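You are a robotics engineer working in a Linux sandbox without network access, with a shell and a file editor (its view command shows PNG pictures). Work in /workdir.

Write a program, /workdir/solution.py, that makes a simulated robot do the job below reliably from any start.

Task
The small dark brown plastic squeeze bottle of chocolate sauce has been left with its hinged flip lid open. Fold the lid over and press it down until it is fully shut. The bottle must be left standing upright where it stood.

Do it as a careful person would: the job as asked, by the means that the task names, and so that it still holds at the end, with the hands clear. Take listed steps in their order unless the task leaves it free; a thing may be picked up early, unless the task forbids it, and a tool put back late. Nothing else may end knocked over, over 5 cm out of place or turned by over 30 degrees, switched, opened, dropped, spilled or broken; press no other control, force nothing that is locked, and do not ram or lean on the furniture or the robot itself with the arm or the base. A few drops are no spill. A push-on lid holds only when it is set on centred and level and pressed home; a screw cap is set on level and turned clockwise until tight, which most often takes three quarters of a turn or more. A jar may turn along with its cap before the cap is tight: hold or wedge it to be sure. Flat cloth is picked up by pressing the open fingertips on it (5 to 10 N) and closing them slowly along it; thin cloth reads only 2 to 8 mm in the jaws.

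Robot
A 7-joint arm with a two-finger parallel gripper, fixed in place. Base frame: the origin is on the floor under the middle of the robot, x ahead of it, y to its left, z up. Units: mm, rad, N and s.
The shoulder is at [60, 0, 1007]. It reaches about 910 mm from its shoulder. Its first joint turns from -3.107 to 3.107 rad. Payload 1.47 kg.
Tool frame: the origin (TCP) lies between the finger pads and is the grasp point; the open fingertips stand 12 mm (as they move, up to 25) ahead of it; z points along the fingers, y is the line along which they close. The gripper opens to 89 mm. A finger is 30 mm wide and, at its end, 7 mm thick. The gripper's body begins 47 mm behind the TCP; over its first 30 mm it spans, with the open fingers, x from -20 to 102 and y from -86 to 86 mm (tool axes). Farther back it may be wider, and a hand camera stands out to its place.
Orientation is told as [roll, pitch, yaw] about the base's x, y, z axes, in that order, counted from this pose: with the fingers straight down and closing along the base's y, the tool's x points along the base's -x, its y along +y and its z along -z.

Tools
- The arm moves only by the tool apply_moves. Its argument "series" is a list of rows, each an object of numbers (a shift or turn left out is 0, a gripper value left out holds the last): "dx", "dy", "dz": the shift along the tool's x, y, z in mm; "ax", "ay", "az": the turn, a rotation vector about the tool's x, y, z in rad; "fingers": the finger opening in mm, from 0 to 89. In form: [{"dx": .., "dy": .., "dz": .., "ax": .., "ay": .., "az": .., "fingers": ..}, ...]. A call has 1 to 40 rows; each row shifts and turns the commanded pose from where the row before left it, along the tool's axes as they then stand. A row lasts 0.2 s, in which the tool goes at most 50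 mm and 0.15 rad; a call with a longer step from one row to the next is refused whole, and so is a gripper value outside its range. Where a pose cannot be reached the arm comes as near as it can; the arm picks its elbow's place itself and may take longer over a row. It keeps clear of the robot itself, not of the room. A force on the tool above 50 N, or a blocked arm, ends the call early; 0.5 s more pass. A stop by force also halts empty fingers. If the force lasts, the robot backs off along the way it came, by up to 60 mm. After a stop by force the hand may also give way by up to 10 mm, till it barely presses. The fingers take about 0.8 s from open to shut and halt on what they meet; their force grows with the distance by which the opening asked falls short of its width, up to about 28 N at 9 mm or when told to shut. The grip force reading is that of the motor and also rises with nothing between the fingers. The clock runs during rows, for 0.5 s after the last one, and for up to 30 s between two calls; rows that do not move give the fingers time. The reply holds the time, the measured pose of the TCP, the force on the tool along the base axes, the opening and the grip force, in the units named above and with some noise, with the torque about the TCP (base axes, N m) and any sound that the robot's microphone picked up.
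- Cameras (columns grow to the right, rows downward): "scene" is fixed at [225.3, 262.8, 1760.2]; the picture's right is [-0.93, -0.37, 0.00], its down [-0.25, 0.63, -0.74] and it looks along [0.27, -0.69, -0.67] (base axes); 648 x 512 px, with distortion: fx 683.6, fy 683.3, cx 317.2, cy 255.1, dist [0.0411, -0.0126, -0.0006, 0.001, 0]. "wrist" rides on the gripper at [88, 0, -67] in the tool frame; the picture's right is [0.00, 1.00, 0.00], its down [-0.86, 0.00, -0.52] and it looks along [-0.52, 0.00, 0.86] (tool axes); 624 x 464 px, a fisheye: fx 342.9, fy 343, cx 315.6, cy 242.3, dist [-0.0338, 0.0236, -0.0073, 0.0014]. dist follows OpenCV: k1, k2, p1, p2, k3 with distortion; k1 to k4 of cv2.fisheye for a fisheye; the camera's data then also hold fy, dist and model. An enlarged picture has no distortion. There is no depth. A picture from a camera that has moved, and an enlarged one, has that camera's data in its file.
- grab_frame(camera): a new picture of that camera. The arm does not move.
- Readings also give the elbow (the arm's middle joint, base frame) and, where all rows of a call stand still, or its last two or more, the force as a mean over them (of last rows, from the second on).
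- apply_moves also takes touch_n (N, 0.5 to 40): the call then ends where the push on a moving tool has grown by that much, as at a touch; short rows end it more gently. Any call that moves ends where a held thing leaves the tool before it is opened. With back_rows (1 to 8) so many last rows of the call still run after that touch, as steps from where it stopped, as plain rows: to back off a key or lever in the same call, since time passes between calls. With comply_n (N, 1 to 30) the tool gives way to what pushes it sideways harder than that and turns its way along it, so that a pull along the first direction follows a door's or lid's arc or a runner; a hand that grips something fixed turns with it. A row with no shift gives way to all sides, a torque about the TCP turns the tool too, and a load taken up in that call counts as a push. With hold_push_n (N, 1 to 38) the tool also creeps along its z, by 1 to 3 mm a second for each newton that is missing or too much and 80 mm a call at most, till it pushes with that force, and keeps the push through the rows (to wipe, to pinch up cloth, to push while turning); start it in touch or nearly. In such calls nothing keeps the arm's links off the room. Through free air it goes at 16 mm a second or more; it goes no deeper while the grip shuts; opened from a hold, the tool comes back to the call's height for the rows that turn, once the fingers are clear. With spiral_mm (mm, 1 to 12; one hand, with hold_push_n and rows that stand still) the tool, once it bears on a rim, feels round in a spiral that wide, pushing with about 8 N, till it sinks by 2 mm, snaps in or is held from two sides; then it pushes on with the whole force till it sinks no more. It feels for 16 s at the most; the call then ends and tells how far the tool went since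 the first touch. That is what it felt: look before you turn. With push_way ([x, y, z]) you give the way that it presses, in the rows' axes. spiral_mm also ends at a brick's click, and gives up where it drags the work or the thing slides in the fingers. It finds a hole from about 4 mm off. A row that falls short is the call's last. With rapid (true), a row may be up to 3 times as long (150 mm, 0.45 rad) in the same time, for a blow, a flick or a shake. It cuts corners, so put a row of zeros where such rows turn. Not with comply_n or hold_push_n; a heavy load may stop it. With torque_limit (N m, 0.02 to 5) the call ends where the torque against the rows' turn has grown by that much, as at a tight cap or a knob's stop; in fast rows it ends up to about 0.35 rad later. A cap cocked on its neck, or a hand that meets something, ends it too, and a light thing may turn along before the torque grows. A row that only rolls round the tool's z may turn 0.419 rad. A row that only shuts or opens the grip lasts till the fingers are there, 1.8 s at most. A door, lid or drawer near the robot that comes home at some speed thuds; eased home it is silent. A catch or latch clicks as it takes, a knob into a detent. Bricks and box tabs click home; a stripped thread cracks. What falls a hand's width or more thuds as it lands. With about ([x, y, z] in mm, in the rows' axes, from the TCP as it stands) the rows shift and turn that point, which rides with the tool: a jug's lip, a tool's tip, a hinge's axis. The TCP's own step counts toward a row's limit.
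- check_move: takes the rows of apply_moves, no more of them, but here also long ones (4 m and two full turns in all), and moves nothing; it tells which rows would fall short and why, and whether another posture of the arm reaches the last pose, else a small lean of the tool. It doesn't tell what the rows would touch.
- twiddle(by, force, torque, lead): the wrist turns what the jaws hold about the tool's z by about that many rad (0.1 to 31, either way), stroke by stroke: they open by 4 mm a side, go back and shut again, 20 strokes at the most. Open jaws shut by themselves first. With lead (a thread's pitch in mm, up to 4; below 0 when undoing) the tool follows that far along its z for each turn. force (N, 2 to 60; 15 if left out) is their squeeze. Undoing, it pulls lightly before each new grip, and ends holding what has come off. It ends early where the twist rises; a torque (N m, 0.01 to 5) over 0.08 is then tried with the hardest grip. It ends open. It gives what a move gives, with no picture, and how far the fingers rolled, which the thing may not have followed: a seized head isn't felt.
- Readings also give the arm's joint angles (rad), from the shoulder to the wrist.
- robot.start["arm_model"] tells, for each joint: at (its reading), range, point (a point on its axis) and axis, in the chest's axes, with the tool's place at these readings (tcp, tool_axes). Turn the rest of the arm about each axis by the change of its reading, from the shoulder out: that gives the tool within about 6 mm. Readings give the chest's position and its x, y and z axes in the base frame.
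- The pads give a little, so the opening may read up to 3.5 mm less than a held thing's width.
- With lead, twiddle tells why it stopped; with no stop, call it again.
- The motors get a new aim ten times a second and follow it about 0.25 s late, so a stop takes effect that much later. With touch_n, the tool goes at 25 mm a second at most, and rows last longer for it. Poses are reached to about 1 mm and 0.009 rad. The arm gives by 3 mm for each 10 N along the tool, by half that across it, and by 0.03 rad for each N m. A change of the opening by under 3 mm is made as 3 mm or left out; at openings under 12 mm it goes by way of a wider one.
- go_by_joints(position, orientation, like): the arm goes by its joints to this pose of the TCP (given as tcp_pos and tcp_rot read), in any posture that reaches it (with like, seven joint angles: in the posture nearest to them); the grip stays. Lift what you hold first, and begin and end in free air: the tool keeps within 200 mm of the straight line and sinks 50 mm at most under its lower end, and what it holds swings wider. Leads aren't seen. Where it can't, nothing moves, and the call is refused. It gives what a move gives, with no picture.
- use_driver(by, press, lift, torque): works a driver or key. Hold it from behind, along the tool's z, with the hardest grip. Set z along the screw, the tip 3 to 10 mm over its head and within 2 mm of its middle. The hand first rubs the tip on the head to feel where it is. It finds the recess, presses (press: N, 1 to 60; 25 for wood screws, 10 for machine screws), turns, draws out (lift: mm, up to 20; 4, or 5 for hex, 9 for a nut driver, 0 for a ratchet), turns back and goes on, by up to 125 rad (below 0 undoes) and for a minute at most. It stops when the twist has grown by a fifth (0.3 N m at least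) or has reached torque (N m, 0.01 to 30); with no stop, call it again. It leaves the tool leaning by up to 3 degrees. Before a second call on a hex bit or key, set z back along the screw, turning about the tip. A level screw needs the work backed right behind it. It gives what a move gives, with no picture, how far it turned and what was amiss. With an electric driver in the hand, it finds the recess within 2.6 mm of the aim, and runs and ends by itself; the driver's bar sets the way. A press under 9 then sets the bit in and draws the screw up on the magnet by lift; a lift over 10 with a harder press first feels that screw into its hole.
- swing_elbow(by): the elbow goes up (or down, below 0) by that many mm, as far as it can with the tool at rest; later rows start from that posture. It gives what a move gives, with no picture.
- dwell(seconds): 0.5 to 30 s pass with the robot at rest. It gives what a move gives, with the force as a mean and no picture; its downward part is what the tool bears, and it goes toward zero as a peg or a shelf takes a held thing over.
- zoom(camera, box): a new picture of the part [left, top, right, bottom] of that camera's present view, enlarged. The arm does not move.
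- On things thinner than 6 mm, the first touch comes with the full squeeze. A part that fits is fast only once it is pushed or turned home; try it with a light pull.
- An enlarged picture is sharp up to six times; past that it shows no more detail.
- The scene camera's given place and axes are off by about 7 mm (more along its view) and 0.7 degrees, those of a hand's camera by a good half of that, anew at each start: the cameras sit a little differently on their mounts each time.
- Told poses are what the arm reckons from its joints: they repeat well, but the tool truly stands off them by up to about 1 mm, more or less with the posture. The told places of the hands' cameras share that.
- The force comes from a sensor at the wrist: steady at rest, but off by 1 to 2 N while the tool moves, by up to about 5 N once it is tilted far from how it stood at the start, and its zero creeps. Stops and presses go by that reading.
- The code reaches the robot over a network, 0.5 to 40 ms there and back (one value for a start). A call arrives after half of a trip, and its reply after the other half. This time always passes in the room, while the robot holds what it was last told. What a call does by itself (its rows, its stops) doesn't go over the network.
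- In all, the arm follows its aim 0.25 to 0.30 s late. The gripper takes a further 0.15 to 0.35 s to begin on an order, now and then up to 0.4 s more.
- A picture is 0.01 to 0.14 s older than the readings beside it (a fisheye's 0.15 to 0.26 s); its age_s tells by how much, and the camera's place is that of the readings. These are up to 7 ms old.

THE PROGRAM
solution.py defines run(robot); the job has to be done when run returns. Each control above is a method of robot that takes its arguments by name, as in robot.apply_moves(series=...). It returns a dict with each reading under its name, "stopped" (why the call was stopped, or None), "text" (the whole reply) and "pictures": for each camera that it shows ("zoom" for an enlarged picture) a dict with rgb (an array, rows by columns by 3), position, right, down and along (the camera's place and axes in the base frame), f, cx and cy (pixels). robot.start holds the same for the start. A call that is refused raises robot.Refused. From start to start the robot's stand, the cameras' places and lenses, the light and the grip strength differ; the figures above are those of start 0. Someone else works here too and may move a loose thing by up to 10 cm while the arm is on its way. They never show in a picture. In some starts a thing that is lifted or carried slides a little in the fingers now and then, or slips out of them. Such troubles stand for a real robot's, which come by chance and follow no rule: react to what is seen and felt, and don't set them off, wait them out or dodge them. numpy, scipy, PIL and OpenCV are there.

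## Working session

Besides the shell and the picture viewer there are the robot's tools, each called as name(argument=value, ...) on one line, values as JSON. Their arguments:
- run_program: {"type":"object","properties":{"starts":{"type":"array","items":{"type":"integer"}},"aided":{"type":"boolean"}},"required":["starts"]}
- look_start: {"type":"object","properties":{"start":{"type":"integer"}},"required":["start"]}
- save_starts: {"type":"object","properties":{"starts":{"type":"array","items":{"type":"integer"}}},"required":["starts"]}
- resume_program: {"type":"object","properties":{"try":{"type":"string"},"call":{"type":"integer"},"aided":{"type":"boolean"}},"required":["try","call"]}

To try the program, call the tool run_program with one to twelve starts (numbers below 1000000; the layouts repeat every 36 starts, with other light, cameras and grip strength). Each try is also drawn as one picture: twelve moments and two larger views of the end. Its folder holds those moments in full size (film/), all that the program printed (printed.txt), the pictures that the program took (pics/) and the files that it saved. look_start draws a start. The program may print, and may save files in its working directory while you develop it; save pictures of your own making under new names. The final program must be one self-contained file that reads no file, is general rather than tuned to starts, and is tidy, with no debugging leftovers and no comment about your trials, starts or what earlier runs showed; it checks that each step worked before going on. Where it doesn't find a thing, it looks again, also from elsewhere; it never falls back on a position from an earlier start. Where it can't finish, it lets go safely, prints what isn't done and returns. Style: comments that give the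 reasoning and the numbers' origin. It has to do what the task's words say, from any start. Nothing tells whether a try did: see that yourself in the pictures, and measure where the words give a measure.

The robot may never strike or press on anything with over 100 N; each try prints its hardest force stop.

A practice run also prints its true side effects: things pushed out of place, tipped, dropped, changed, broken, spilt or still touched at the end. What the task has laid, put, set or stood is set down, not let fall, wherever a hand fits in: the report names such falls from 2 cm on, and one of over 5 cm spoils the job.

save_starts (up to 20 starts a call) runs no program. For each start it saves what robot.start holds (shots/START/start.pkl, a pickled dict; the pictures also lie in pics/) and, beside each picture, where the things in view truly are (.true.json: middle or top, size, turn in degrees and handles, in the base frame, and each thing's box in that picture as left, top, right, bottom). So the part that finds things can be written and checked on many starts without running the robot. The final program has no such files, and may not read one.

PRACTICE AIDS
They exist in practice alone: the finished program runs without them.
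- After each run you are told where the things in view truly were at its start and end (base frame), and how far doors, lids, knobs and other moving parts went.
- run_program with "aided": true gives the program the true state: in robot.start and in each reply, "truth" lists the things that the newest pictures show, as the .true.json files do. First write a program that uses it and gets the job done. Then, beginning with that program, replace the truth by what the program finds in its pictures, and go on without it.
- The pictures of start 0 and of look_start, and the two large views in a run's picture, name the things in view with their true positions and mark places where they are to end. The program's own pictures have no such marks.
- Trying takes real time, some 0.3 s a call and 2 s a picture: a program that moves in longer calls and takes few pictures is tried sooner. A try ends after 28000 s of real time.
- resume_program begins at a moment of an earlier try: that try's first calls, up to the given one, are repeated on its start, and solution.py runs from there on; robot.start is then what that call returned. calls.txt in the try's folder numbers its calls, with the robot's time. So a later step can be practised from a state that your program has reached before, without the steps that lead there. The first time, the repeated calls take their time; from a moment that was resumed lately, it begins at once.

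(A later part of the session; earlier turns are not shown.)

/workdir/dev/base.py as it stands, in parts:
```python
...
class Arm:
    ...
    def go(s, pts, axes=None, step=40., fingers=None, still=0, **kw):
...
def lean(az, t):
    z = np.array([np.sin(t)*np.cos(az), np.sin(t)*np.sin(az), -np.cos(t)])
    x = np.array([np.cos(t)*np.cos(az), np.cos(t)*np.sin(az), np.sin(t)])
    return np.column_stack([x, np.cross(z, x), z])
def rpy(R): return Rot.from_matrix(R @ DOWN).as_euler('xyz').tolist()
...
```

```bash
cd /workdir; head -62 runs/004_start2/printed.txt | sed -e 's/"joints allow.*//' | cut -c1-260; ls runs/004_start2/pics | grep png | head -20 | tr '\n' ' '
```

```text
time: 3.4
tcp_pos: [449.9, -120.4, 1250.0]
tcp_rot: [0.0, 0.962, 2.843]
ft_force: [0.0, -2.0, 1.9]
ft_torque: [0.25, 0.24, 0.25]
grip_width: 88.7
grip_force: 0.0
joint angles: [-0.29, -0.822, -0.007, 2.374, -0.01, 0.628, 0.007]
elbow: [-112.0, 51.1, 1244.9]
chest position: [-0.1, -0.0, 1006.8]
chest axes: [[1.0, 0.0, 0.0], [0.0, 1.0, 0.0], [0.0, 0.0, 1.0]]
       {'centre': [620.0, -119.0, 1083.0], 'pivot': [620.0, -131.0, 1067.0], 'now': 120.0}       {'centre': [620.0, -150.0, 983.0], 'yaw': 0.0, 'tilt': 0}
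hover 5.5 [576.6, -149.7, 1155.6] [0.0, 0.523, 3.142] [-0.5, -1.5, 0.5] [0.19, -0.02, 0.12] 88.7 None {'mean force': [0.05, -1.68, 0.67], 
time: 5.5
tcp_pos: [576.6, -149.7, 1155.6]
tcp_rot: [0.0, 0.523, 3.142]
ft_force: [-0.5, -1.5, 0.5]
mean force: [0.05, -1.68, 0.67]
ft_torque: [0.19, -0.02, 0.12]
grip_width: 88.7
grip_force: 0.1
joint angles: [-0.089, -0.171, -0.229, 1.874, 0.15, 0.939, -0.382]
elbow: [58.8, -12.0, 1303.9]
joints allow a turn about the tool's z of: [3.491, -2.793]
chest position: [-0.1, -0.0, 1006.8]
chest axes: [[1.0, 0.0, 0.0], [0.0, 1.0, 0.0], [0.0, 0.0, 1.0]]
       {'centre': [620.0, -119.0, 1083.0], 'pivot': [620.0, -131.0, 1067.0], 'now': 120.0}       {'centre': [620.0, -150.0, 983.0], 'yaw': 0.0, 'tilt': 0}
2.96 times; it has an f, cx and cy of its own {'position': array([ 617.2, -149.3, 1257.2]), 'right': array([ 8.e-04, -1.e+00, -4.e-04]), 'down': array([-9.998e-01, -8.000e-04,  1.840e-02]), 'along': array([-1.840e-02,  4.000e-04, -9.998e-01]), 'f': 1016.5, 'cx
shut 7.8 [620.8, -84.9, 1165.0] [0.0, 0.517, 3.138] [-0.1, -1.6, 0.7] [0.21, 0.04, 0.12] 0.0 None {'mean force': [-0.04, -1.5, 0.68], 
       {'centre': [620.0, -119.0, 1083.0], 'pivot': [620.0, -131.0, 1067.0], 'now': 120.0}       {'centre': [620.0, -150.0, 983.0], 'yaw': 0.0, 'tilt': 0}
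behind 9.8 [620.9, -85.3, 1117.3] [0.002, 0.529, -3.137] [-0.1, -1.6, 0.7] [0.21, 0.04, 0.13] 0.0 None {'mean force': [0.02, -1.45, 0.52], 
       {'centre': [620.0, -119.0, 1083.0], 'pivot': [620.0, -131.0, 1067.0], 'now': 120.0}       {'centre': [620.0, -150.0, 983.0], 'yaw': 0.0, 'tilt': 0}
sweep 12.3 [620.5, -95.7, 1116.9] [-0.007, 0.524, 3.135] [-0.3, -1.5, 0.5] [0.2, 0.0, 0.12] 0.0 None {'mean force': [-0.3, -1.4, 0.52], 
       {'centre': [620.0, -119.0, 1083.0], 'pivot': [620.0, -131.0, 1067.0], 'now': 117.3}       {'centre': [620.0, -150.0, 983.0], 'yaw': 0.0, 'tilt': 0}
sweep 14.3 [620.2, -101.8, 1117.9] [0.009, 0.524, -3.14] [0.1, -0.7, 1.7] [0.17, 0.0, 0.1] 0.0 None {'mean force': [0.02, -0.79, 1.46], 
       {'centre': [620.0, -122.0, 1085.0], 'pivot': [620.0, -131.0, 1067.0], 'now': 108.5}       {'centre': [620.0, -150.0, 983.0], 'yaw': 0.0, 'tilt': 0}
sweep 16.3 [620.6, -108.1, 1116.8] [-0.005, 0.524, -3.138] [-0.3, -1.1, 0.7] [0.17, -0.01, 0.11] 0.0 None {'mean force': [-0.18, -1.1, 0.8], 
       {'centre': [620.0, -132.0, 1085.0], 'pivot': [620.0, -144.0, 1070.0], 'now': 122.3}       {'centre': [620.0, -156.0, 984.0], 'yaw': 0.0, 'tilt': 4}
sweep 18.2 [620.0, -114.5, 1117.0] [-0.005, 0.524, 3.138] [-0.5, -1.0, 1.3] [0.16, 0.0, 0.11] 0.0 None {'mean force': [-0.46, -1.05, 1.29], 
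       {'centre': [620.0, -138.0, 1086.0], 'pivot': [620.0, -151.0, 1070.0], 'now': 125.7}       {'centre': [620.0, -160.0, 984.0], 'yaw': 0.0, 'tilt': 7}
sweep 20.0 [621.4, -119.8, 1117.3] [0.002, 0.518, 3.14] [-0.1, -1.4, 1.2] [0.21, 0.04, 0.13] 0.0 None {'mean force': [-0.19, -1.44, 1.04], 
       {'centre': [621.0, -143.0, 1086.0], 'pivot': [621.0, -156.0, 1071.0], 'now': 127.3}       {'centre': [620.0, -162.0, 985.0], 'yaw': 0.0, 'tilt': 8}
sweep 22.1 [620.1, -126.1, 1117.0] [0.002, 0.529, -3.141] [-0.3, -1.2, 0.7] [0.18, 0.02, 0.11] 0.0 None {'mean force': [-0.26, -1.31, 0.8], 
       {'centre': [619.0, -150.0, 1086.0], 'pivot': [620.0, -163.0, 1071.0], 'now': 130.9}       {'centre': [620.0, -166.0, 985.0], 'yaw': 0.0, 'tilt': 11}
sweep 23.9 [620.6, -132.0, 1117.7] [0.0, 0.517, 3.142] [-0.2, -1.5, 0.7] [0.22, 0.03, 0.12] 0.0 None {'mean force': [-0.2, -1.45, 0.77], 
       {'centre': [620.0, -156.0, 1086.0], 'pivot': [620.0, -169.0, 1071.0], 'now': 132.6}       {'centre': [620.0, -169.0, 985.0], 'yaw': 0.0, 'tilt': 13}
sweep 25.9 [620.1, -138.6, 1116.7] [0.004, 0.531, -3.14] [-0.4, -1.4, 0.5] [0.19, -0.01, 0.1] 0.0 None {'mean force': [-0.39, -1.29, 0.6], 
       {'centre': [612.0, -347.0, 965.0], 'pivot': [613.0, -336.0, 949.0], 'now': 134.6}       {'centre': [616.0, -252.0, 929.0], 'yaw': -2.0, 'tilt': 89}
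sweep 27.8 [620.5, -143.2, 1117.4] [-0.005, 0.525, 3.14] [-0.5, -1.2, 0.7] [0.16, -0.01, 0.1] 0.0 None {'mean force': [-0.47, -1.27, 0.79], 
       {'centre': [611.0, -348.0, 957.0], 'pivot': [612.0, -336.0, 941.0], 'now': 134.4}       {'centre': [616.0, -252.0, 923.0], 'yaw': -2.0, 'tilt': 90}
sweep 29.8 [620.8, -150.6, 1116.9] [0.002, 0.518, -3.14] [-0.3, -1.4, 0.6] [0.19, 0.02, 0.12] 0.0 None {'mean force': [-0.22, -1.36, 0.63], 
       {'centre': [611.0, -348.0, 957.0], 'pivot': [612.0, -336.0, 941.0], 'now': 134.4}       {'centre': [616.0, -252.0, 923.0], 'yaw': -2.0, 'tilt': 90}
up 31.7 [620.4, -150.2, 1154.9] [-0.005, 0.525, 3.14] [-0.4, -1.5, 0.4] [0.2, -0.02, 0.11] 0.0 None {'mean force': [-0.48, -1.51, 0.67], 
       {'centre': [611.0, -348.0, 957.0], 'pivot': [612.0, -336.0, 941.0], 'now': 134.4}       {'centre': [616.0, -252.0, 923.0], 'yaw': -2.0, 'tilt': 90}
dn 33.5 [620.0, -150.2, 1117.6] [0.002, 0.52, -3.14] [-0.3, -1.4, 0.7] [0.19, 0.01, 0.11] 0.0 None {'mean force': [-0.23, -1.39, 0.53], 
       {'centre': [611.0, -348.0, 957.0], 'pivot': [612.0, -336.0, 941.0], 'now': 134.4}       {'centre': [616.0, -252.0, 923.0], 'yaw': -2.0, 'tilt': 90}
press 35.8 [620.8, -150.0, 1113.4] [0.004, 0.531, -3.14] [-0.4, -1.5, 0.8] [0.2, 0.01, 0.11] 0.0 None {'mean force': [-0.42, -1.47, 0.78], 
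       {'centre': [611.0, -348.0, 957.0], 'pivot': [612.0, -336.0, 941.0], 'now': 134.4}       {'centre': [616.0, -252.0, 923.0], 'yaw': -2.0, 'tilt': 90}
press 37.6 [620.5, -149.9, 1111.1] [0.002, 0.518, -3.14] [-0.3, -1.3, 0.6] [0.19, 0.01, 0.1] 0.0 None {'mean force': [-0.33, -1.37, 0.6], 
       {'centre': [611.0, -348.0, 957.0], 'pivot': [612.0, -336.0, 941.0], 'now': 134.4}       {'centre': [616.0, -252.0, 923.0], 'yaw': -2.0, 'tilt': 90}
press 39.2 [620.5, -150.1, 1108.8] [-0.005, 0.527, 3.14] [-0.3, -1.4, 0.5] [0.2, -0.01, 0.11] 0.0 None {'mean force': [-0.33, -1.35, 0.55], 
       {'centre': [611.0, -348.0, 957.0], 'pivot': [612.0, -336.0, 941.0], 'now': 134.4}       {'centre': [616.0, -252.0, 923.0], 'yaw': -2.0, 'tilt': 90}
000_scene.png 000_wrist.png 002_wrist.png 005_wrist.png 006_zoom.png 008_wrist.png 010_wrist.png 013_wrist.png 015_wrist.png 017_wrist.png 020_wrist.png 022_wrist.png 024_wrist.png 027_wrist.png 029_wrist.png 031_wrist.png 034_wrist.png 036_wrist.png 038_wrist.png 041_wrist.png 
```

View /workdir/runs/004_start2/film.png

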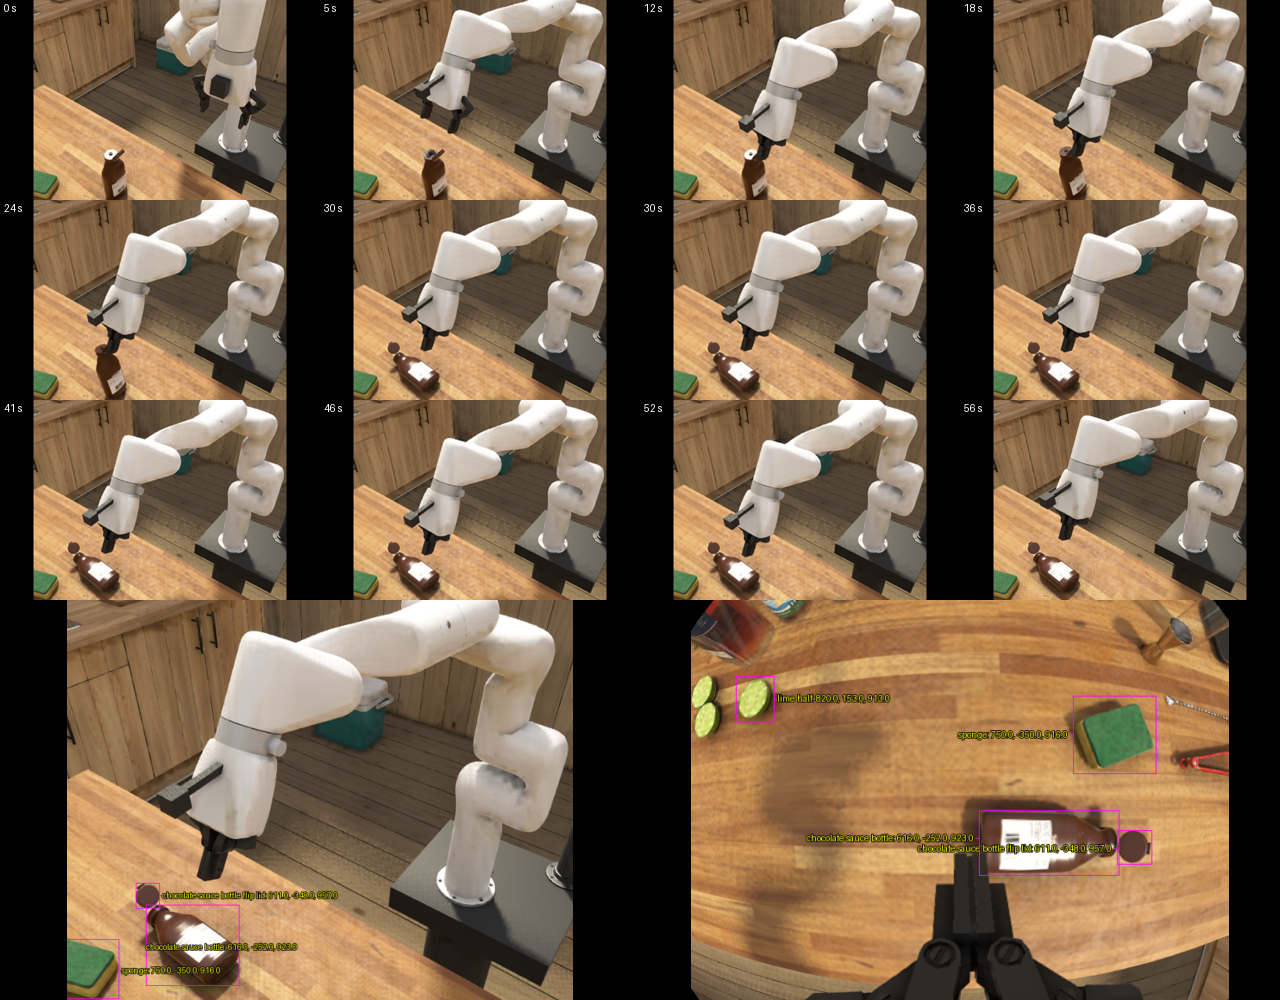

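```bash
cd /workdir; cat > dev/mont.py <<'EOF'
import sys
from PIL import Image
out, cols, *fs = sys.argv[1:]
cols=int(cols); ims=[Image.open(f).convert('RGB') for f in fs]
w=max(i.width for i in ims); h=max(i.height for i in ims)
M=Image.new('RGB',(w*cols,h*((len(ims)+cols-1)//cols)))
for k,i in enumerate(ims): M.paste(i,(w*(k%cols),h*(k//cols)))
M.save(out)
EOF
p=runs/004_start2/pics; python3 dev/mont.py pics/a.png 3 $p/002_wrist.png $p/005_wrist.png $p/006_zoom.png $p/010_wrist.png $p/015_wrist.png $p/017_wrist.png; cat $p/006_zoom.json; cat runs/004_start2/calls.txt | head -12
```

```text
{"position": [617.2, -149.3, 1257.2], "right": [0.0008, -1.0, -0.0004], "down": [-0.9998, -0.0008, 0.0184], "along": [-0.0184, 0.0004, -0.9998], "f": 1016.5, "cx": 313.6, "cy": 319.3, "age_s": 0.245}1 3.4 s go_by_joints
2 3.5 s grab_frame
3 5.5 s apply_moves
4 5.5 s grab_frame
5 5.6 s zoom
6 7.8 s apply_moves
7 7.8 s grab_frame
8 9.8 s apply_moves
9 9.8 s grab_frame
10 12.3 s apply_moves
11 12.3 s grab_frame
12 14.3 s apply_moves
```

View /workdir/pics/a.png

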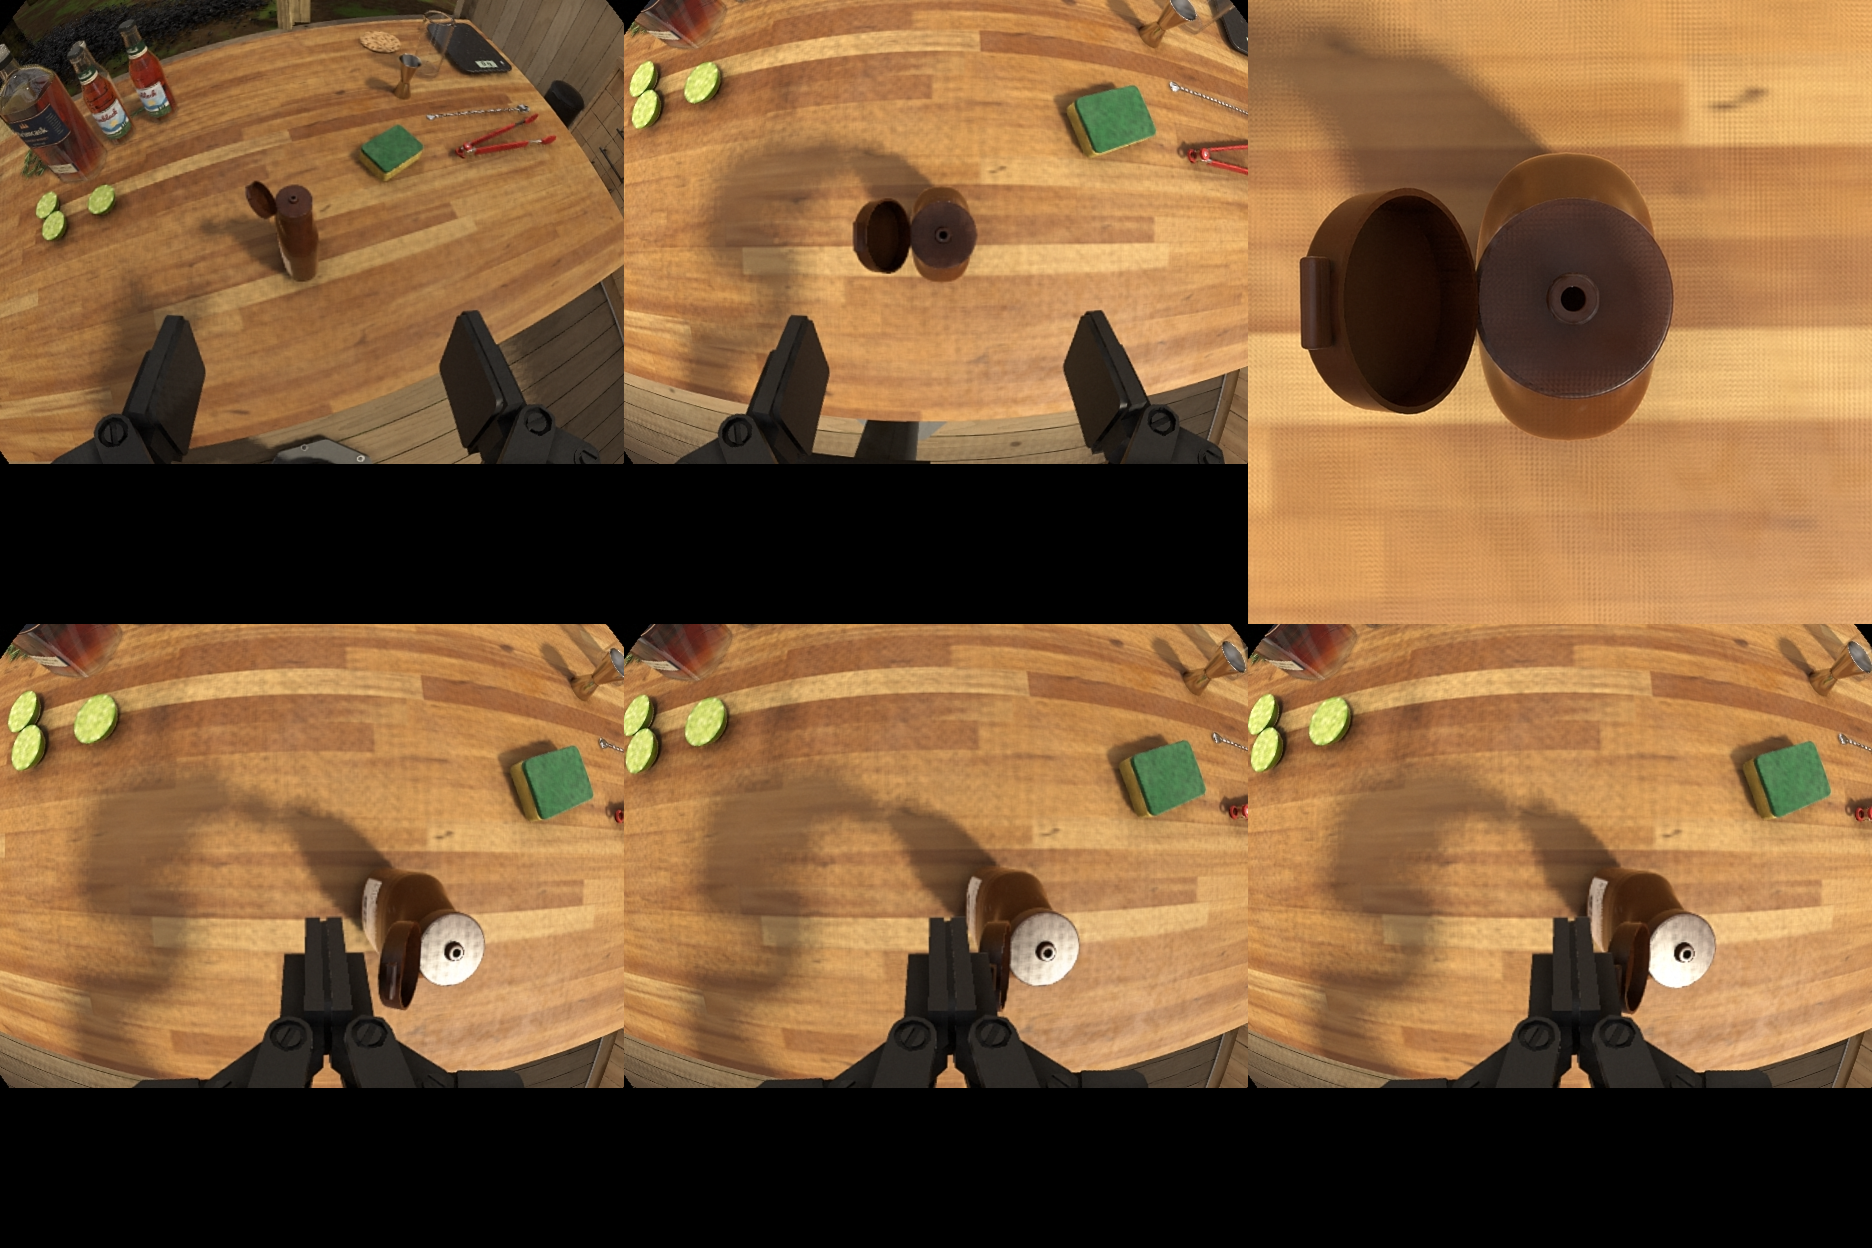

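```bash
cd /workdir; cat >> dev/base.py <<'EOF'
def tr(robot, cam='wrist'):
    r = robot.grab_frame(camera=cam); out={}
    for t in r['truth']:
        if 'lid' in t['name'] and 'choc' in t['name']: out['pivot']=t['pivot']; out['now']=t['now']
        elif 'choc' in t['name']: out['c']=t['centre']; out['tilt']=t['tilt']; out['yaw']=t['yaw']
    print('      ', out); return out
def show(tag, r):
    extra=[l for l in r['text'].split('\n') if not l.startswith(('time','tcp_','ft_','mean f','grip_','joint','elbow','chest'))]
    print(tag, r['time'], r['tcp_pos'], r.get('mean force', r['ft_force']), r['stopped'], extra, end='')
EOF
cat dev/base.py > solution.py; cat >> solution.py <<'EOF'
def run(robot):
    a = Arm(robot)
    R = lean(0, np.radians(30))
    r = robot.go_by_joints(position=[450,-120,1250], orientation=rpy(lean(-0.3,np.radians(55))), like=[-0.3,-0.3,0,1.6,0,1.0,0]); a.last = r; t=tr(robot)
    pv = np.array(t['pivot'])
    r = a.go(pv + [-43, -19, 90], R, still=2); show('hover', r); t=tr(robot); pv = np.array(t['pivot'])
    P = R @ [-15,-44.35,12]
    r = a.go(pv + [0, 38, 50] - P, R, still=2); show('over', r); t=tr(robot); pv = np.array(t['pivot'])
    r = a.go(pv + [0, 38, 3] - P, R, step=10, still=3); show('behind', r); tr(robot)
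    for s,h in [(30,10),(22,17),(15,23),(8,27)] + [(-27*np.cos(q)+8*np.sin(q), 27*np.sin(q)+8*np.cos(q)) for q in np.radians([75,60,45,30,15])]:
        r = a.go(pv + [0, s, h] - P, R, step=2, still=3); show(f'fold {s:.0f} {h:.0f}', r); tr(robot)
    r = a.go(pv + [0, s, 60] - P, R, step=10, still=2); show('up', r); tr(robot)
    P = R @ [-15,0,23]
    r = a.go(pv + [0, -25, 60] - P, R, fingers=0, still=6); show('shut', r); tr(robot)
    r = a.go(pv + [0, -25, 18] - P, R, step=10, still=2); show('dn', r); tr(robot)
    for z in range(14, -12, -2):
        r = a.go(a.pos + [0, 0, -2], R, step=1, still=3); show('press', r); t=tr(robot)
        if r['ft_force'][2] > 30: break
    r = a.go(pv + [0, -25, 60] - P, R, step=10, still=2); show('up', r); tr(robot)
EOF
```

```text
(no output)
```

run_program(starts=[2], aided=true)

```text
start 2: the program ran to its end; ended at 58 s after 60 calls; force stops 0; side effects: none; picture: runs/005_start2/film.png
truly, at the start (base frame, mm): chocolate sauce bottle flip lid middle [620.0, -119.0, 1083.0], turned to 120.0 degrees (shut 0.0, open 150.0); chocolate sauce bottle middle [620.0, -150.0, 983.0], turned 0.0 degrees
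truly, at the end (base frame, mm): chocolate sauce bottle flip lid middle [620.0, -150.0, 1073.0], turned to 5.6 degrees (shut 0.0, open 150.0); chocolate sauce bottle middle [620.0, -150.0, 983.0], turned 0.0 degrees; sponge middle [750.0, -350.0, 916.0]; lime half middle [820.0, 153.0, 913.0], turned 10.0 degrees; cream soda bottle middle [1006.0, 26.0, 1012.0], turned -138.0 degrees
truly, parts that move: chocolate sauce bottle flip lid turns from 0 (shut) to 150 (open) degrees: 120 at the start, 3.5 to 120 on the way, 5.6 at the end
0.69, -1.61, 0.64] None []       {'pivot': [620.0, -131.0, 1067.0], 'now': 13.1, 'c': [620.0, -150.0, 983.0], 'tilt': 0, 'yaw': 0.0}
press 36.5 [622.3, -156.1, 1110.3] [-0.51, -1.41, 0.74] None []       {'pivot': [620.0, -131.0, 1067.0], 'now': 11.1, 'c': [620.0, -150.0, 983.0], 'tilt': 0, 'yaw': 0.0}
press 38.1 [622.2, -156.2, 1108.3] [-0.57, -1.59, 0.53] None []       {'pivot': [620.0, -131.0, 1067.0], 'now': 7.3, 'c': [620.0, -150.0, 983.0], 'tilt': 0, 'yaw': 0.0}
press 39.8 [622.5, -156.1, 1106.8] [-0.27, -2.03, 1.54] None []       {'pivot': [620.0, -131.0, 1067.0], 'now': 5.5, 'c': [620.0, -150.0, 983.0], 'tilt': 0, 'yaw': 0.0}
press 41.4 [622.6, -156.0, 1106.5] [0.06, -2.1, 3.61] None []       {'pivot': [620.0, -131.0, 1067.0], 'now': 5.2, 'c': [620.0, -150.0, 983.0], 'tilt': 0, 'yaw': 0.0}
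press 43.0 [622.6, -156.0, 1106.3] [-1.08, -1.86, 5.57] None []       {'pivot': [620.0, -131.0, 1067.0], 'now': 5.0, 'c': [620.0, -150.0, 983.0], 'tilt': 0, 'yaw': 0.0}
press 44.7 [621.8, -156.1, 1106.1] [-1.58, -1.72, 7.65] None []       {'pivot': [620.0, -131.0, 1067.0], 'now': 4.8, 'c': [620.0, -150.0, 983.0], 'tilt': 0, 'yaw': 0.0}
press 46.3 [622.1, -156.0, 1106.0] [-1.73, -0.95, 9.67] None []       {'pivot': [620.0, -131.0, 1067.0], 'now': 4.6, 'c': [620.0, -150.0, 983.0], 'tilt': 0, 'yaw': 0.0}
press 48.0 [622.0, -156.2, 1105.9] [-2.27, -0.97, 11.99] None []       {'pivot': [620.0, -131.0, 1067.0], 'now': 4.4, 'c': [620.0, -150.0, 983.0], 'tilt': 0, 'yaw': 0.0}
press 49.6 [622.3, -156.3, 1105.7] [-2.13, -0.66, 13.89] None []       {'pivot': [620.0, -131.0, 1067.0], 'now': 4.2, 'c': [620.0, -150.0, 983.0], 'tilt': 0, 'yaw': 0.0}
press 51.2 [622.1, -156.1, 1105.6] [-1.65, -1.24, 15.87] None []       {'pivot': [620.0, -131.0, 1067.0], 'now': 4.1, 'c': [620.0, -150.0, 983.0], 'tilt': 0, 'yaw': 0.0}
press 52.9 [622.2, -156.2, 1105.4] [-2.44, -0.67, 18.06] None []       {'pivot': [620.0, -131.0, 1067.0], 'now': 3.9, 'c': [620.0, -150.0, 983.0], 'tilt': 0, 'yaw': 0.0}
press 54.5 [622.3, -156.2, 1105.3] [-2.74, -0.48, 19.97] None []       {'pivot': [620.0, -131.0, 1067.0], 'now': 3.7, 'c': [620.0, -150.0, 983.0], 'tilt': 0, 'yaw': 0.0}
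press 56.2 [622.4, -156.3, 1105.2] [-3.35, -0.28, 22.1] None []       {'pivot': [620.0, -131.0, 1067.0], 'now': 3.5, 'c': [620.0, -150.0, 983.0], 'tilt': 0, 'yaw': 0.0}
up 58.2 [622.3, -156.0, 1134.6] [-0.63, -1.37, 0.86] None []       {'pivot': [620.0, -131.0, 1067.0], 'now': 5.6, 'c': [620.0, -150.0, 983.0], 'tilt': 0, 'yaw': 0.0}
```

```bash
cd /workdir; cat $(ls -d runs/* | tail -1)/printed.txt
```

```text
       {'pivot': [620.0, -131.0, 1067.0], 'now': 120.0, 'c': [620.0, -150.0, 983.0], 'tilt': 0, 'yaw': 0.0}
hover 5.5 [576.9, -149.4, 1156.3] [0.07, -1.68, 0.7] None []       {'pivot': [620.0, -131.0, 1067.0], 'now': 120.0, 'c': [620.0, -150.0, 983.0], 'tilt': 0, 'yaw': 0.0}
over 6.9 [626.7, -136.8, 1135.5] [0.22, -1.46, 0.63] None []       {'pivot': [620.0, -131.0, 1067.0], 'now': 120.0, 'c': [620.0, -150.0, 983.0], 'tilt': 0, 'yaw': 0.0}
behind 9.2 [626.7, -137.3, 1087.0] [-0.12, -1.52, 0.68] None []       {'pivot': [620.0, -131.0, 1067.0], 'now': 120.0, 'c': [620.0, -150.0, 983.0], 'tilt': 0, 'yaw': 0.0}
fold 30 10 11.6 [627.9, -145.6, 1095.1] [-0.09, -1.33, 0.6] None []       {'pivot': [620.0, -131.0, 1067.0], 'now': 120.0, 'c': [620.0, -150.0, 983.0], 'tilt': 0, 'yaw': 0.0}
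fold 22 17 14.0 [626.7, -153.1, 1102.2] [-0.28, -1.29, 0.41] None []       {'pivot': [620.0, -131.0, 1067.0], 'now': 114.6, 'c': [620.0, -150.0, 983.0], 'tilt': 0, 'yaw': 0.0}
fold 15 23 16.3 [626.6, -161.0, 1108.2] [-0.26, -1.21, 0.48] None []       {'pivot': [620.0, -131.0, 1067.0], 'now': 100.6, 'c': [620.0, -150.0, 983.0], 'tilt': 0, 'yaw': 0.0}
fold 8 27 18.3 [626.6, -166.9, 1111.5] [-0.37, -1.18, 0.77] None []       {'pivot': [620.0, -131.0, 1067.0], 'now': 91.6, 'c': [620.0, -150.0, 983.0], 'tilt': 0, 'yaw': 0.0}
fold 1 28 20.4 [627.0, -174.8, 1113.2] [-0.24, -1.34, 0.83] None []       {'pivot': [620.0, -131.0, 1067.0], 'now': 76.3, 'c': [620.0, -150.0, 983.0], 'tilt': 0, 'yaw': 0.0}
fold -7 27 22.4 [627.1, -181.9, 1112.6] [-0.46, -1.33, 0.84] None []       {'pivot': [620.0, -131.0, 1067.0], 'now': 62.2, 'c': [620.0, -150.0, 983.0], 'tilt': 0, 'yaw': 0.0}
fold -13 25 24.4 [627.0, -188.9, 1109.5] [-0.56, -1.25, 0.77] None []       {'pivot': [620.0, -131.0, 1067.0], 'now': 44.2, 'c': [620.0, -150.0, 983.0], 'tilt': 0, 'yaw': 0.0}
fold -19 20 26.5 [627.2, -194.9, 1105.7] [-0.3, -1.11, 0.56] None []       {'pivot': [620.0, -131.0, 1067.0], 'now': 31.5, 'c': [620.0, -150.0, 983.0], 'tilt': 0, 'yaw': 0.0}
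fold -24 15 28.5 [626.8, -198.7, 1099.3] [-0.24, -1.37, 0.93] None []       {'pivot': [620.0, -131.0, 1067.0], 'now': 14.3, 'c': [620.0, -150.0, 983.0], 'tilt': 0, 'yaw': 0.0}
up 30.6 [626.5, -199.7, 1145.1] [-0.57, -1.43, 0.59] None []       {'pivot': [620.0, -131.0, 1067.0], 'now': 14.3, 'c': [620.0, -150.0, 983.0], 'tilt': 0, 'yaw': 0.0}
shut 32.8 [621.6, -155.9, 1154.5] [-0.4, -1.56, 0.6] None []       {'pivot': [620.0, -131.0, 1067.0], 'now': 14.3, 'c': [620.0, -150.0, 983.0], 'tilt': 0, 'yaw': 0.0}
dn 34.9 [621.7, -156.1, 1112.3] [-0.69, -1.61, 0.64] None []       {'pivot': [620.0, -131.0, 1067.0], 'now': 13.1, 'c': [620.0, -150.0, 983.0], 'tilt': 0, 'yaw': 0.0}
press 36.5 [622.3, -156.1, 1110.3] [-0.51, -1.41, 0.74] None []       {'pivot': [620.0, -131.0, 1067.0], 'now': 11.1, 'c': [620.0, -150.0, 983.0], 'tilt': 0, 'yaw': 0.0}
press 38.1 [622.2, -156.2, 1108.3] [-0.57, -1.59, 0.53] None []       {'pivot': [620.0, -131.0, 1067.0], 'now': 7.3, 'c': [620.0, -150.0, 983.0], 'tilt': 0, 'yaw': 0.0}
press 39.8 [622.5, -156.1, 1106.8] [-0.27, -2.03, 1.54] None []       {'pivot': [620.0, -131.0, 1067.0], 'now': 5.5, 'c': [620.0, -150.0, 983.0], 'tilt': 0, 'yaw': 0.0}
press 41.4 [622.6, -156.0, 1106.5] [0.06, -2.1, 3.61] None []       {'pivot': [620.0, -131.0, 1067.0], 'now': 5.2, 'c': [620.0, -150.0, 983.0], 'tilt': 0, 'yaw': 0.0}
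press 43.0 [622.6, -156.0, 1106.3] [-1.08, -1.86, 5.57] None []       {'pivot': [620.0, -131.0, 1067.0], 'now': 5.0, 'c': [620.0, -150.0, 983.0], 'tilt': 0, 'yaw': 0.0}
press 44.7 [621.8, -156.1, 1106.1] [-1.58, -1.72, 7.65] None []       {'pivot': [620.0, -131.0, 1067.0], 'now': 4.8, 'c': [620.0, -150.0, 983.0], 'tilt': 0, 'yaw': 0.0}
press 46.3 [622.1, -156.0, 1106.0] [-1.73, -0.95, 9.67] None []       {'pivot': [620.0, -131.0, 1067.0], 'now': 4.6, 'c': [620.0, -150.0, 983.0], 'tilt': 0, 'yaw': 0.0}
press 48.0 [622.0, -156.2, 1105.9] [-2.27, -0.97, 11.99] None []       {'pivot': [620.0, -131.0, 1067.0], 'now': 4.4, 'c': [620.0, -150.0, 983.0], 'tilt': 0, 'yaw': 0.0}
press 49.6 [622.3, -156.3, 1105.7] [-2.13, -0.66, 13.89] None []       {'pivot': [620.0, -131.0, 1067.0], 'now': 4.2, 'c': [620.0, -150.0, 983.0], 'tilt': 0, 'yaw': 0.0}
press 51.2 [622.1, -156.1, 1105.6] [-1.65, -1.24, 15.87] None []       {'pivot': [620.0, -131.0, 1067.0], 'now': 4.1, 'c': [620.0, -150.0, 983.0], 'tilt': 0, 'yaw': 0.0}
press 52.9 [622.2, -156.2, 1105.4] [-2.44, -0.67, 18.06] None []       {'pivot': [620.0, -131.0, 1067.0], 'now': 3.9, 'c': [620.0, -150.0, 983.0], 'tilt': 0, 'yaw': 0.0}
press 54.5 [622.3, -156.2, 1105.3] [-2.74, -0.48, 19.97] None []       {'pivot': [620.0, -131.0, 1067.0], 'now': 3.7, 'c': [620.0, -150.0, 983.0], 'tilt': 0, 'yaw': 0.0}
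press 56.2 [622.4, -156.3, 1105.2] [-3.35, -0.28, 22.1] None []       {'pivot': [620.0, -131.0, 1067.0], 'now': 3.5, 'c': [620.0, -150.0, 983.0], 'tilt': 0, 'yaw': 0.0}
up 58.2 [622.3, -156.0, 1134.6] [-0.63, -1.37, 0.86] None []       {'pivot': [620.0, -131.0, 1067.0], 'now': 5.6, 'c': [620.0, -150.0, 983.0], 'tilt': 0, 'yaw': 0.0}
```

```bash
cd /workdir; cat dev/base.py > solution.py; cat >> solution.py <<'EOF'
def run(robot):
    a = Arm(robot)
    R = lean(0, np.radians(30))
    r = robot.go_by_joints(position=[450,-120,1250], orientation=rpy(lean(-0.3,np.radians(55))), like=[-0.3,-0.3,0,1.6,0,1.0,0]); a.last = r; t=tr(robot)
    pv = np.array(t['pivot'])
    r = a.go(pv + [-43, -19, 90], R, still=2); show('hover', r); t=tr(robot); pv = np.array(t['pivot'])
    P = R @ [-15,-44.35,12]
    r = a.go(pv + [0, 38, 50] - P, R, still=2); show('over', r); t=tr(robot); pv = np.array(t['pivot'])
    r = a.go(pv + [0, 38, 3] - P, R, step=10, still=3); show('behind', r); tr(robot)
    path = [(30,10),(22,17),(15,23),(8,27)] + [(-27*np.cos(q)+8*np.sin(q), 27*np.sin(q)+8*np.cos(q)) for q in np.radians([75,60,45,30,15])]
    r = a.go([pv + [0, s, h] - P for s,h in path], R, step=3, still=1); show(f'fold', r); tr(robot)
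    r = a.go(pv + [0, -24, 60] - P, R, step=10)
    P = R @ [-15,0,23]
    r = a.go(pv + [0, -27, 60] - P, R, fingers=0, still=6)
    r = a.go(pv + [0, -27, 22] - P, R, step=10, still=2); show('dn', r); print()
    r = a.go(a.pos + [0, 0, -25], R, step=1.5, touch_n=4); show('touch', r); t=tr(robot)
    for z in range(14):
        r = a.go(a.pos + [0, 0, -3], R, step=1.5, still=3); show('press', r); print()
        if r['ft_force'][2] > 44 or 'click' in r['text'] or r['stopped']: break
    print(r['text']); tr(robot)
    r = a.go(pv + [0, -25, 60] - P, R, step=10, still=2); show('up', r); tr(robot)
EOF
```

```text
(no output)
```

run_program(starts=[2,1,3], aided=true)

```text
start 2: the program ran to its end; ended at 38 s after 25 calls; force stops 0; side effects: none; picture: runs/006_start2/film.png
truly, at the start (base frame, mm): chocolate sauce bottle flip lid middle [620.0, -119.0, 1083.0], turned to 120.0 degrees (shut 0.0, open 150.0); chocolate sauce bottle middle [620.0, -150.0, 983.0], turned 0.0 degrees
truly, at the end (base frame, mm): chocolate sauce bottle flip lid middle [620.0, -151.0, 1071.0], turned to -0.0 degrees (shut 0.0, open 150.0); chocolate sauce bottle middle [620.0, -150.0, 983.0], turned 0.0 degrees; sponge middle [750.0, -350.0, 916.0]; lime half middle [820.0, 153.0, 913.0], turned 10.0 degrees; cream soda bottle middle [1006.0, 26.0, 1012.0], turned -138.0 degrees
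truly, parts that move: chocolate sauce bottle flip lid turns from 0 (shut) to 150 (open) degrees: 120 at the start, -0 to 120 on the way, -0 at the end
131.0, 1067.0], 'now': 120.0, 'c': [620.0, -150.0, 983.0], 'tilt': 0, 'yaw': 0.0}
hover 5.5 [576.9, -149.4, 1156.3] [0.07, -1.68, 0.7] None []       {'pivot': [620.0, -131.0, 1067.0], 'now': 120.0, 'c': [620.0, -150.0, 983.0], 'tilt': 0, 'yaw': 0.0}
over 6.9 [627.2, -136.9, 1135.1] [0.2, -1.47, 0.66] None []       {'pivot': [620.0, -131.0, 1067.0], 'now': 120.0, 'c': [620.0, -150.0, 983.0], 'tilt': 0, 'yaw': 0.0}
behind 9.2 [627.0, -137.1, 1087.6] [-0.1, -1.53, 0.68] None []       {'pivot': [620.0, -131.0, 1067.0], 'now': 120.0, 'c': [620.0, -150.0, 983.0], 'tilt': 0, 'yaw': 0.0}
fold 16.0 [627.1, -199.5, 1100.1] [-0.2, -1.4, 0.6] None []       {'pivot': [620.0, -131.0, 1067.0], 'now': 16.0, 'c': [620.0, -150.0, 983.0], 'tilt': 0, 'yaw': 0.0}
dn 21.6 [622.1, -157.8, 1116.1] [-0.22, -1.36, 0.63] None []
touch 24.3 [621.8, -158.2, 1106.7] [-0.5, -1.3, 1.6] stopped in row 11: the force on the tool changed by as much as was asked; the commanded pose now lies on the row's line, as far along as the tool got ["stopped in row 11: the force on the tool changed by as much as was asked; the commanded pose now lies on the row's line, as far along as the tool got"]       {'pivot': [620.0, -131.0, 1067.0], 'now': 5.4, 'c': [620.0, -150.0, 983.0], 'tilt': 0, 'yaw': 0.0}
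press 25.9 [621.8, -158.4, 1106.4] [-0.39, -1.15, 4.53] None []
press 27.5 [622.0, -158.4, 1106.2] [-1.32, -0.97, 7.6] None []
press 29.1 [621.9, -158.3, 1106.0] [-1.35, -0.84, 10.59] None []
press 30.7 [622.1, -158.8, 1105.8] [-1.97, -0.69, 13.62] None []
press 32.3 [622.2, -158.4, 1105.4] [-1.3, -0.75, 16.64] None []
press 33.9 [622.0, -158.5, 1105.3] [-2.06, -0.64, 18.86] None []
press 35.5 [622.0, -159.3, 1103.5] [-2.13, -0.52, 20.79] None ['heard: click']
time: 35.5
tcp_pos: [622.0, -159.3, 1103.5]
tcp_rot: [0.002, 0.527, -3.14]
ft_force: [-2.2, -0.5, 21.0]
mean force: [-2.13, -0.52, 20.79]
ft_torque: [0.22, 0.08, 0.12]
grip_width: 0.0
grip_force: 22.2
joint angles: [-0.096, -0.012, -0.225, 1.857, 0.218, 0.805, -0.436]
elbow: [106.0, -16.1, 1301.1]
joints allow a turn about the tool's z of: [3.491, -2.618]
chest position: [-0.5, 0.1, 1006.8]
chest axes: [[1.0, 0.0, 0.0005], [0.0, 1.0, -0.0001], [-0.0005, 0.0001, 1.0]]
heard: click
       {'pivot': [620.0, -131.0, 1067.0], 'now': -0.0, 'c': [620.0, -150.0, 983.0], 'tilt': 0, 'yaw': 0.0}
up 37.8 [622.4, -155.5, 1135.7] [-0.57, -1.47, 0.36] None []       {'pivot': [620.0, -131.0, 1067.0], 'now': -0.0, 'c': [620.0, -150.0, 983.0], 'tilt': 0, 'yaw': 0.0}

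start 1: the program ran to its end; ended at 39 s after 25 calls; force stops 0; side effects: none; picture: runs/006_start1/film.png
truly, at the start (base frame, mm): chocolate sauce bottle flip lid middle [670.0, -219.0, 1083.0], turned to 120.0 degrees (shut 0.0, open 150.0)
truly, at the end (base frame, mm): chocolate sauce bottle flip lid middle [670.0, -251.0, 1071.0], turned to -0.0 degrees (shut 0.0, open 150.0); chocolate sauce bottle middle [670.0, -250.0, 983.0], turned 0.0 degrees; sponge middle [800.0, -450.0, 916.0]; lime half middle [870.0, 53.0, 913.0], turned 10.0 degrees; cream soda bottle middle [1056.0, -74.0, 1012.0], turned -138.0 degrees
truly, parts that move: chocolate sauce bottle flip lid turns from 0 (shut) to 150 (open) degrees: 120 at the start, -0 to 120 on the way, -0 at the end
t': [670.0, -231.0, 1067.0], 'now': 120.0, 'c': [670.0, -250.0, 983.0], 'tilt': 0, 'yaw': 0.0}
hover 6.0 [627.2, -250.5, 1157.7] [0.31, -0.11, 0.04] None []       {'pivot': [670.0, -231.0, 1067.0], 'now': 120.0, 'c': [670.0, -250.0, 983.0], 'tilt': 0, 'yaw': 0.0}
over 7.4 [676.4, -237.4, 1134.8] [0.28, 0.07, 0.01] None []       {'pivot': [670.0, -231.0, 1067.0], 'now': 120.0, 'c': [670.0, -250.0, 983.0], 'tilt': 0, 'yaw': 0.0}
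behind 9.6 [677.3, -237.2, 1087.7] [-0.03, 0.12, 0.07] None []       {'pivot': [670.0, -231.0, 1067.0], 'now': 120.0, 'c': [670.0, -250.0, 983.0], 'tilt': 0, 'yaw': 0.0}
fold 16.5 [677.1, -299.3, 1099.4] [-0.1, 0.2, 0.1] None []       {'pivot': [670.0, -231.0, 1067.0], 'now': 15.6, 'c': [670.0, -250.0, 983.0], 'tilt': 0, 'yaw': 0.0}
dn 22.4 [671.2, -258.2, 1116.4] [0.01, 0.12, 0.07] None []
touch 25.2 [671.6, -258.8, 1106.3] [-0.2, 0.4, 1.3] stopped in row 11: the force on the tool changed by as much as was asked; the commanded pose now lies on the row's line, as far along as the tool got ["stopped in row 11: the force on the tool changed by as much as was asked; the commanded pose now lies on the row's line, as far along as the tool got"]       {'pivot': [670.0, -231.0, 1067.0], 'now': 5.4, 'c': [670.0, -250.0, 983.0], 'tilt': 0, 'yaw': 0.0}
press 26.9 [671.5, -258.8, 1106.0] [-1.0, -0.29, 3.99] None []
press 28.4 [671.4, -258.9, 1105.8] [-0.88, -0.23, 6.88] None []
press 30.0 [671.2, -258.9, 1105.5] [-1.53, 0.22, 9.61] None []
press 31.6 [671.4, -259.1, 1105.3] [-0.56, 0.65, 12.49] None []
press 33.2 [671.3, -259.2, 1105.2] [-0.8, 0.96, 14.59] None []
press 34.8 [671.4, -258.9, 1105.0] [1.69, 0.22, 17.26] None []
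press 36.4 [671.4, -259.7, 1103.3] [1.54, -0.42, 19.24] None ['heard: click']
time: 36.4
tcp_pos: [671.4, -259.7, 1103.3]
tcp_rot: [-0.005, 0.529, 3.14]
ft_force: [1.6, -0.6, 19.2]
mean force: [1.54, -0.42, 19.24]
ft_torque: [-0.03, -0.05, 0.0]
grip_width: 0.0
grip_force: 22.4
joint angles: [-0.182, 0.305, -0.351, 1.463, 0.429, 0.955, -0.663]
elbow: [189.9, -42.0, 1272.1]
joints allow a turn about the tool's z of: [3.84, -2.443]
chest position: [-0.3, -0.1, 1007.1]
chest axes: [[1.0, 0.0, 0.0004], [0.0, 1.0, -0.0001], [-0.0004, 0.0001, 1.0]]
heard: click
       {'pivot': [670.0, -231.0, 1067.0], 'now': -0.0, 'c': [670.0, -250.0, 983.0], 'tilt': 0, 'yaw': 0.0}
up 38.6 [672.2, -255.2, 1135.5] [-0.07, 0.14, 0.13] None []       {'pivot': [670.0, -231.0, 1067.0], 'now': -0.0, 'c': [670.0, -250.0, 983.0], 'tilt': 0, 'yaw': 0.0}

start 3: the program ran to its end; ended at 33 s after 22 calls; force stops 0; side effects: none; picture: runs/006_start3/film.png
truly, at the start (base frame, mm): chocolate sauce bottle flip lid middle [620.0, -219.0, 1083.0], turned to 120.0 degrees (shut 0.0, open 150.0)
truly, at the end (base frame, mm): chocolate sauce bottle flip lid middle [620.0, -250.0, 1071.0], turned to -0.0 degrees (shut 0.0, open 150.0); chocolate sauce bottle middle [620.0, -250.0, 983.0], turned 0.0 degrees; sponge middle [750.0, -450.0, 916.0]; lime half middle [820.0, 53.0, 913.0], turned 10.0 degrees
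truly, parts that move: chocolate sauce bottle flip lid turns from 0 (shut) to 150 (open) degrees: 120 at the start, 0 to 120 on the way, -0 at the end
       {'pivot': [620.0, -231.0, 1067.0], 'now': 120.0, 'c': [620.0, -250.0, 983.0], 'tilt': 0, 'yaw': 0.0}
hover 5.9 [577.6, -249.6, 1156.5] [0.0, -0.28, -1.03] None []       {'pivot': [620.0, -231.0, 1067.0], 'now': 120.0, 'c': [620.0, -250.0, 983.0], 'tilt': 0, 'yaw': 0.0}
over 7.2 [626.4, -237.7, 1135.1] [-0.16, 0.11, -0.93] None []       {'pivot': [620.0, -231.0, 1067.0], 'now': 120.0, 'c': [620.0, -250.0, 983.0], 'tilt': 0, 'yaw': 0.0}
behind 9.4 [626.8, -237.0, 1088.4] [-0.57, 0.16, -0.66] None []       {'pivot': [620.0, -231.0, 1067.0], 'now': 120.0, 'c': [620.0, -250.0, 983.0], 'tilt': 0, 'yaw': 0.0}
fold 16.2 [627.3, -299.1, 1099.7] [-0.7, -0.1, -0.7] None []       {'pivot': [620.0, -231.0, 1067.0], 'now': 15.3, 'c': [620.0, -250.0, 983.0], 'tilt': 0, 'yaw': 0.0}
dn 21.8 [621.9, -258.4, 1116.5] [-0.46, 0.16, -0.85] None []
touch 24.6 [621.5, -258.6, 1106.5] [-0.7, 0.4, 0.4] stopped in row 11: the force on the tool changed by as much as was asked; the commanded pose now lies on the row's line, as far along as the tool got ["stopped in row 11: the force on the tool changed by as much as was asked; the commanded pose now lies on the row's line, as far along as the tool got"]       {'pivot': [620.0, -231.0, 1067.0], 'now': 5.1, 'c': [620.0, -250.0, 983.0], 'tilt': 0, 'yaw': 0.0}
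press 26.2 [621.4, -258.7, 1106.2] [-0.93, 0.72, 2.92] None []
press 27.7 [621.6, -258.9, 1105.8] [-0.76, -0.21, 5.93] None []
press 29.3 [621.8, -258.9, 1105.4] [-0.59, -0.16, 9.04] None []
press 30.8 [621.7, -259.3, 1103.6] [-1.44, 0.18, 10.26] None ['heard: click']
time: 30.8
tcp_pos: [621.7, -259.3, 1103.6]
tcp_rot: [0.002, 0.524, -3.136]
ft_force: [-1.5, 0.2, 10.4]
mean force: [-1.44, 0.18, 10.26]
ft_torque: [0.0, -0.09, -0.01]
grip_width: 0.0
grip_force: 15.4
joint angles: [-0.115, 0.143, -0.424, 1.669, 0.398, 0.915, -0.703]
elbow: [145.9, -31.9, 1290.0]
joints allow a turn about the tool's z of: [3.84, -2.269]
chest position: [-0.2, 0.1, 1007.0]
chest axes: [[1.0, 0.0, 0.0003], [0.0, 1.0, -0.0001], [-0.0003, 0.0001, 1.0]]
heard: click
       {'pivot': [620.0, -231.0, 1067.0], 'now': 0.0, 'c': [620.0, -250.0, 983.0], 'tilt': 0, 'yaw': 0.0}
up 33.0 [621.8, -255.7, 1145.0] [-0.54, 0.06, -0.46] None []       {'pivot': [620.0, -231.0, 1067.0], 'now': -0.0, 'c': [620.0, -250.0, 983.0], 'tilt': 0, 'yaw': 0.0}
```

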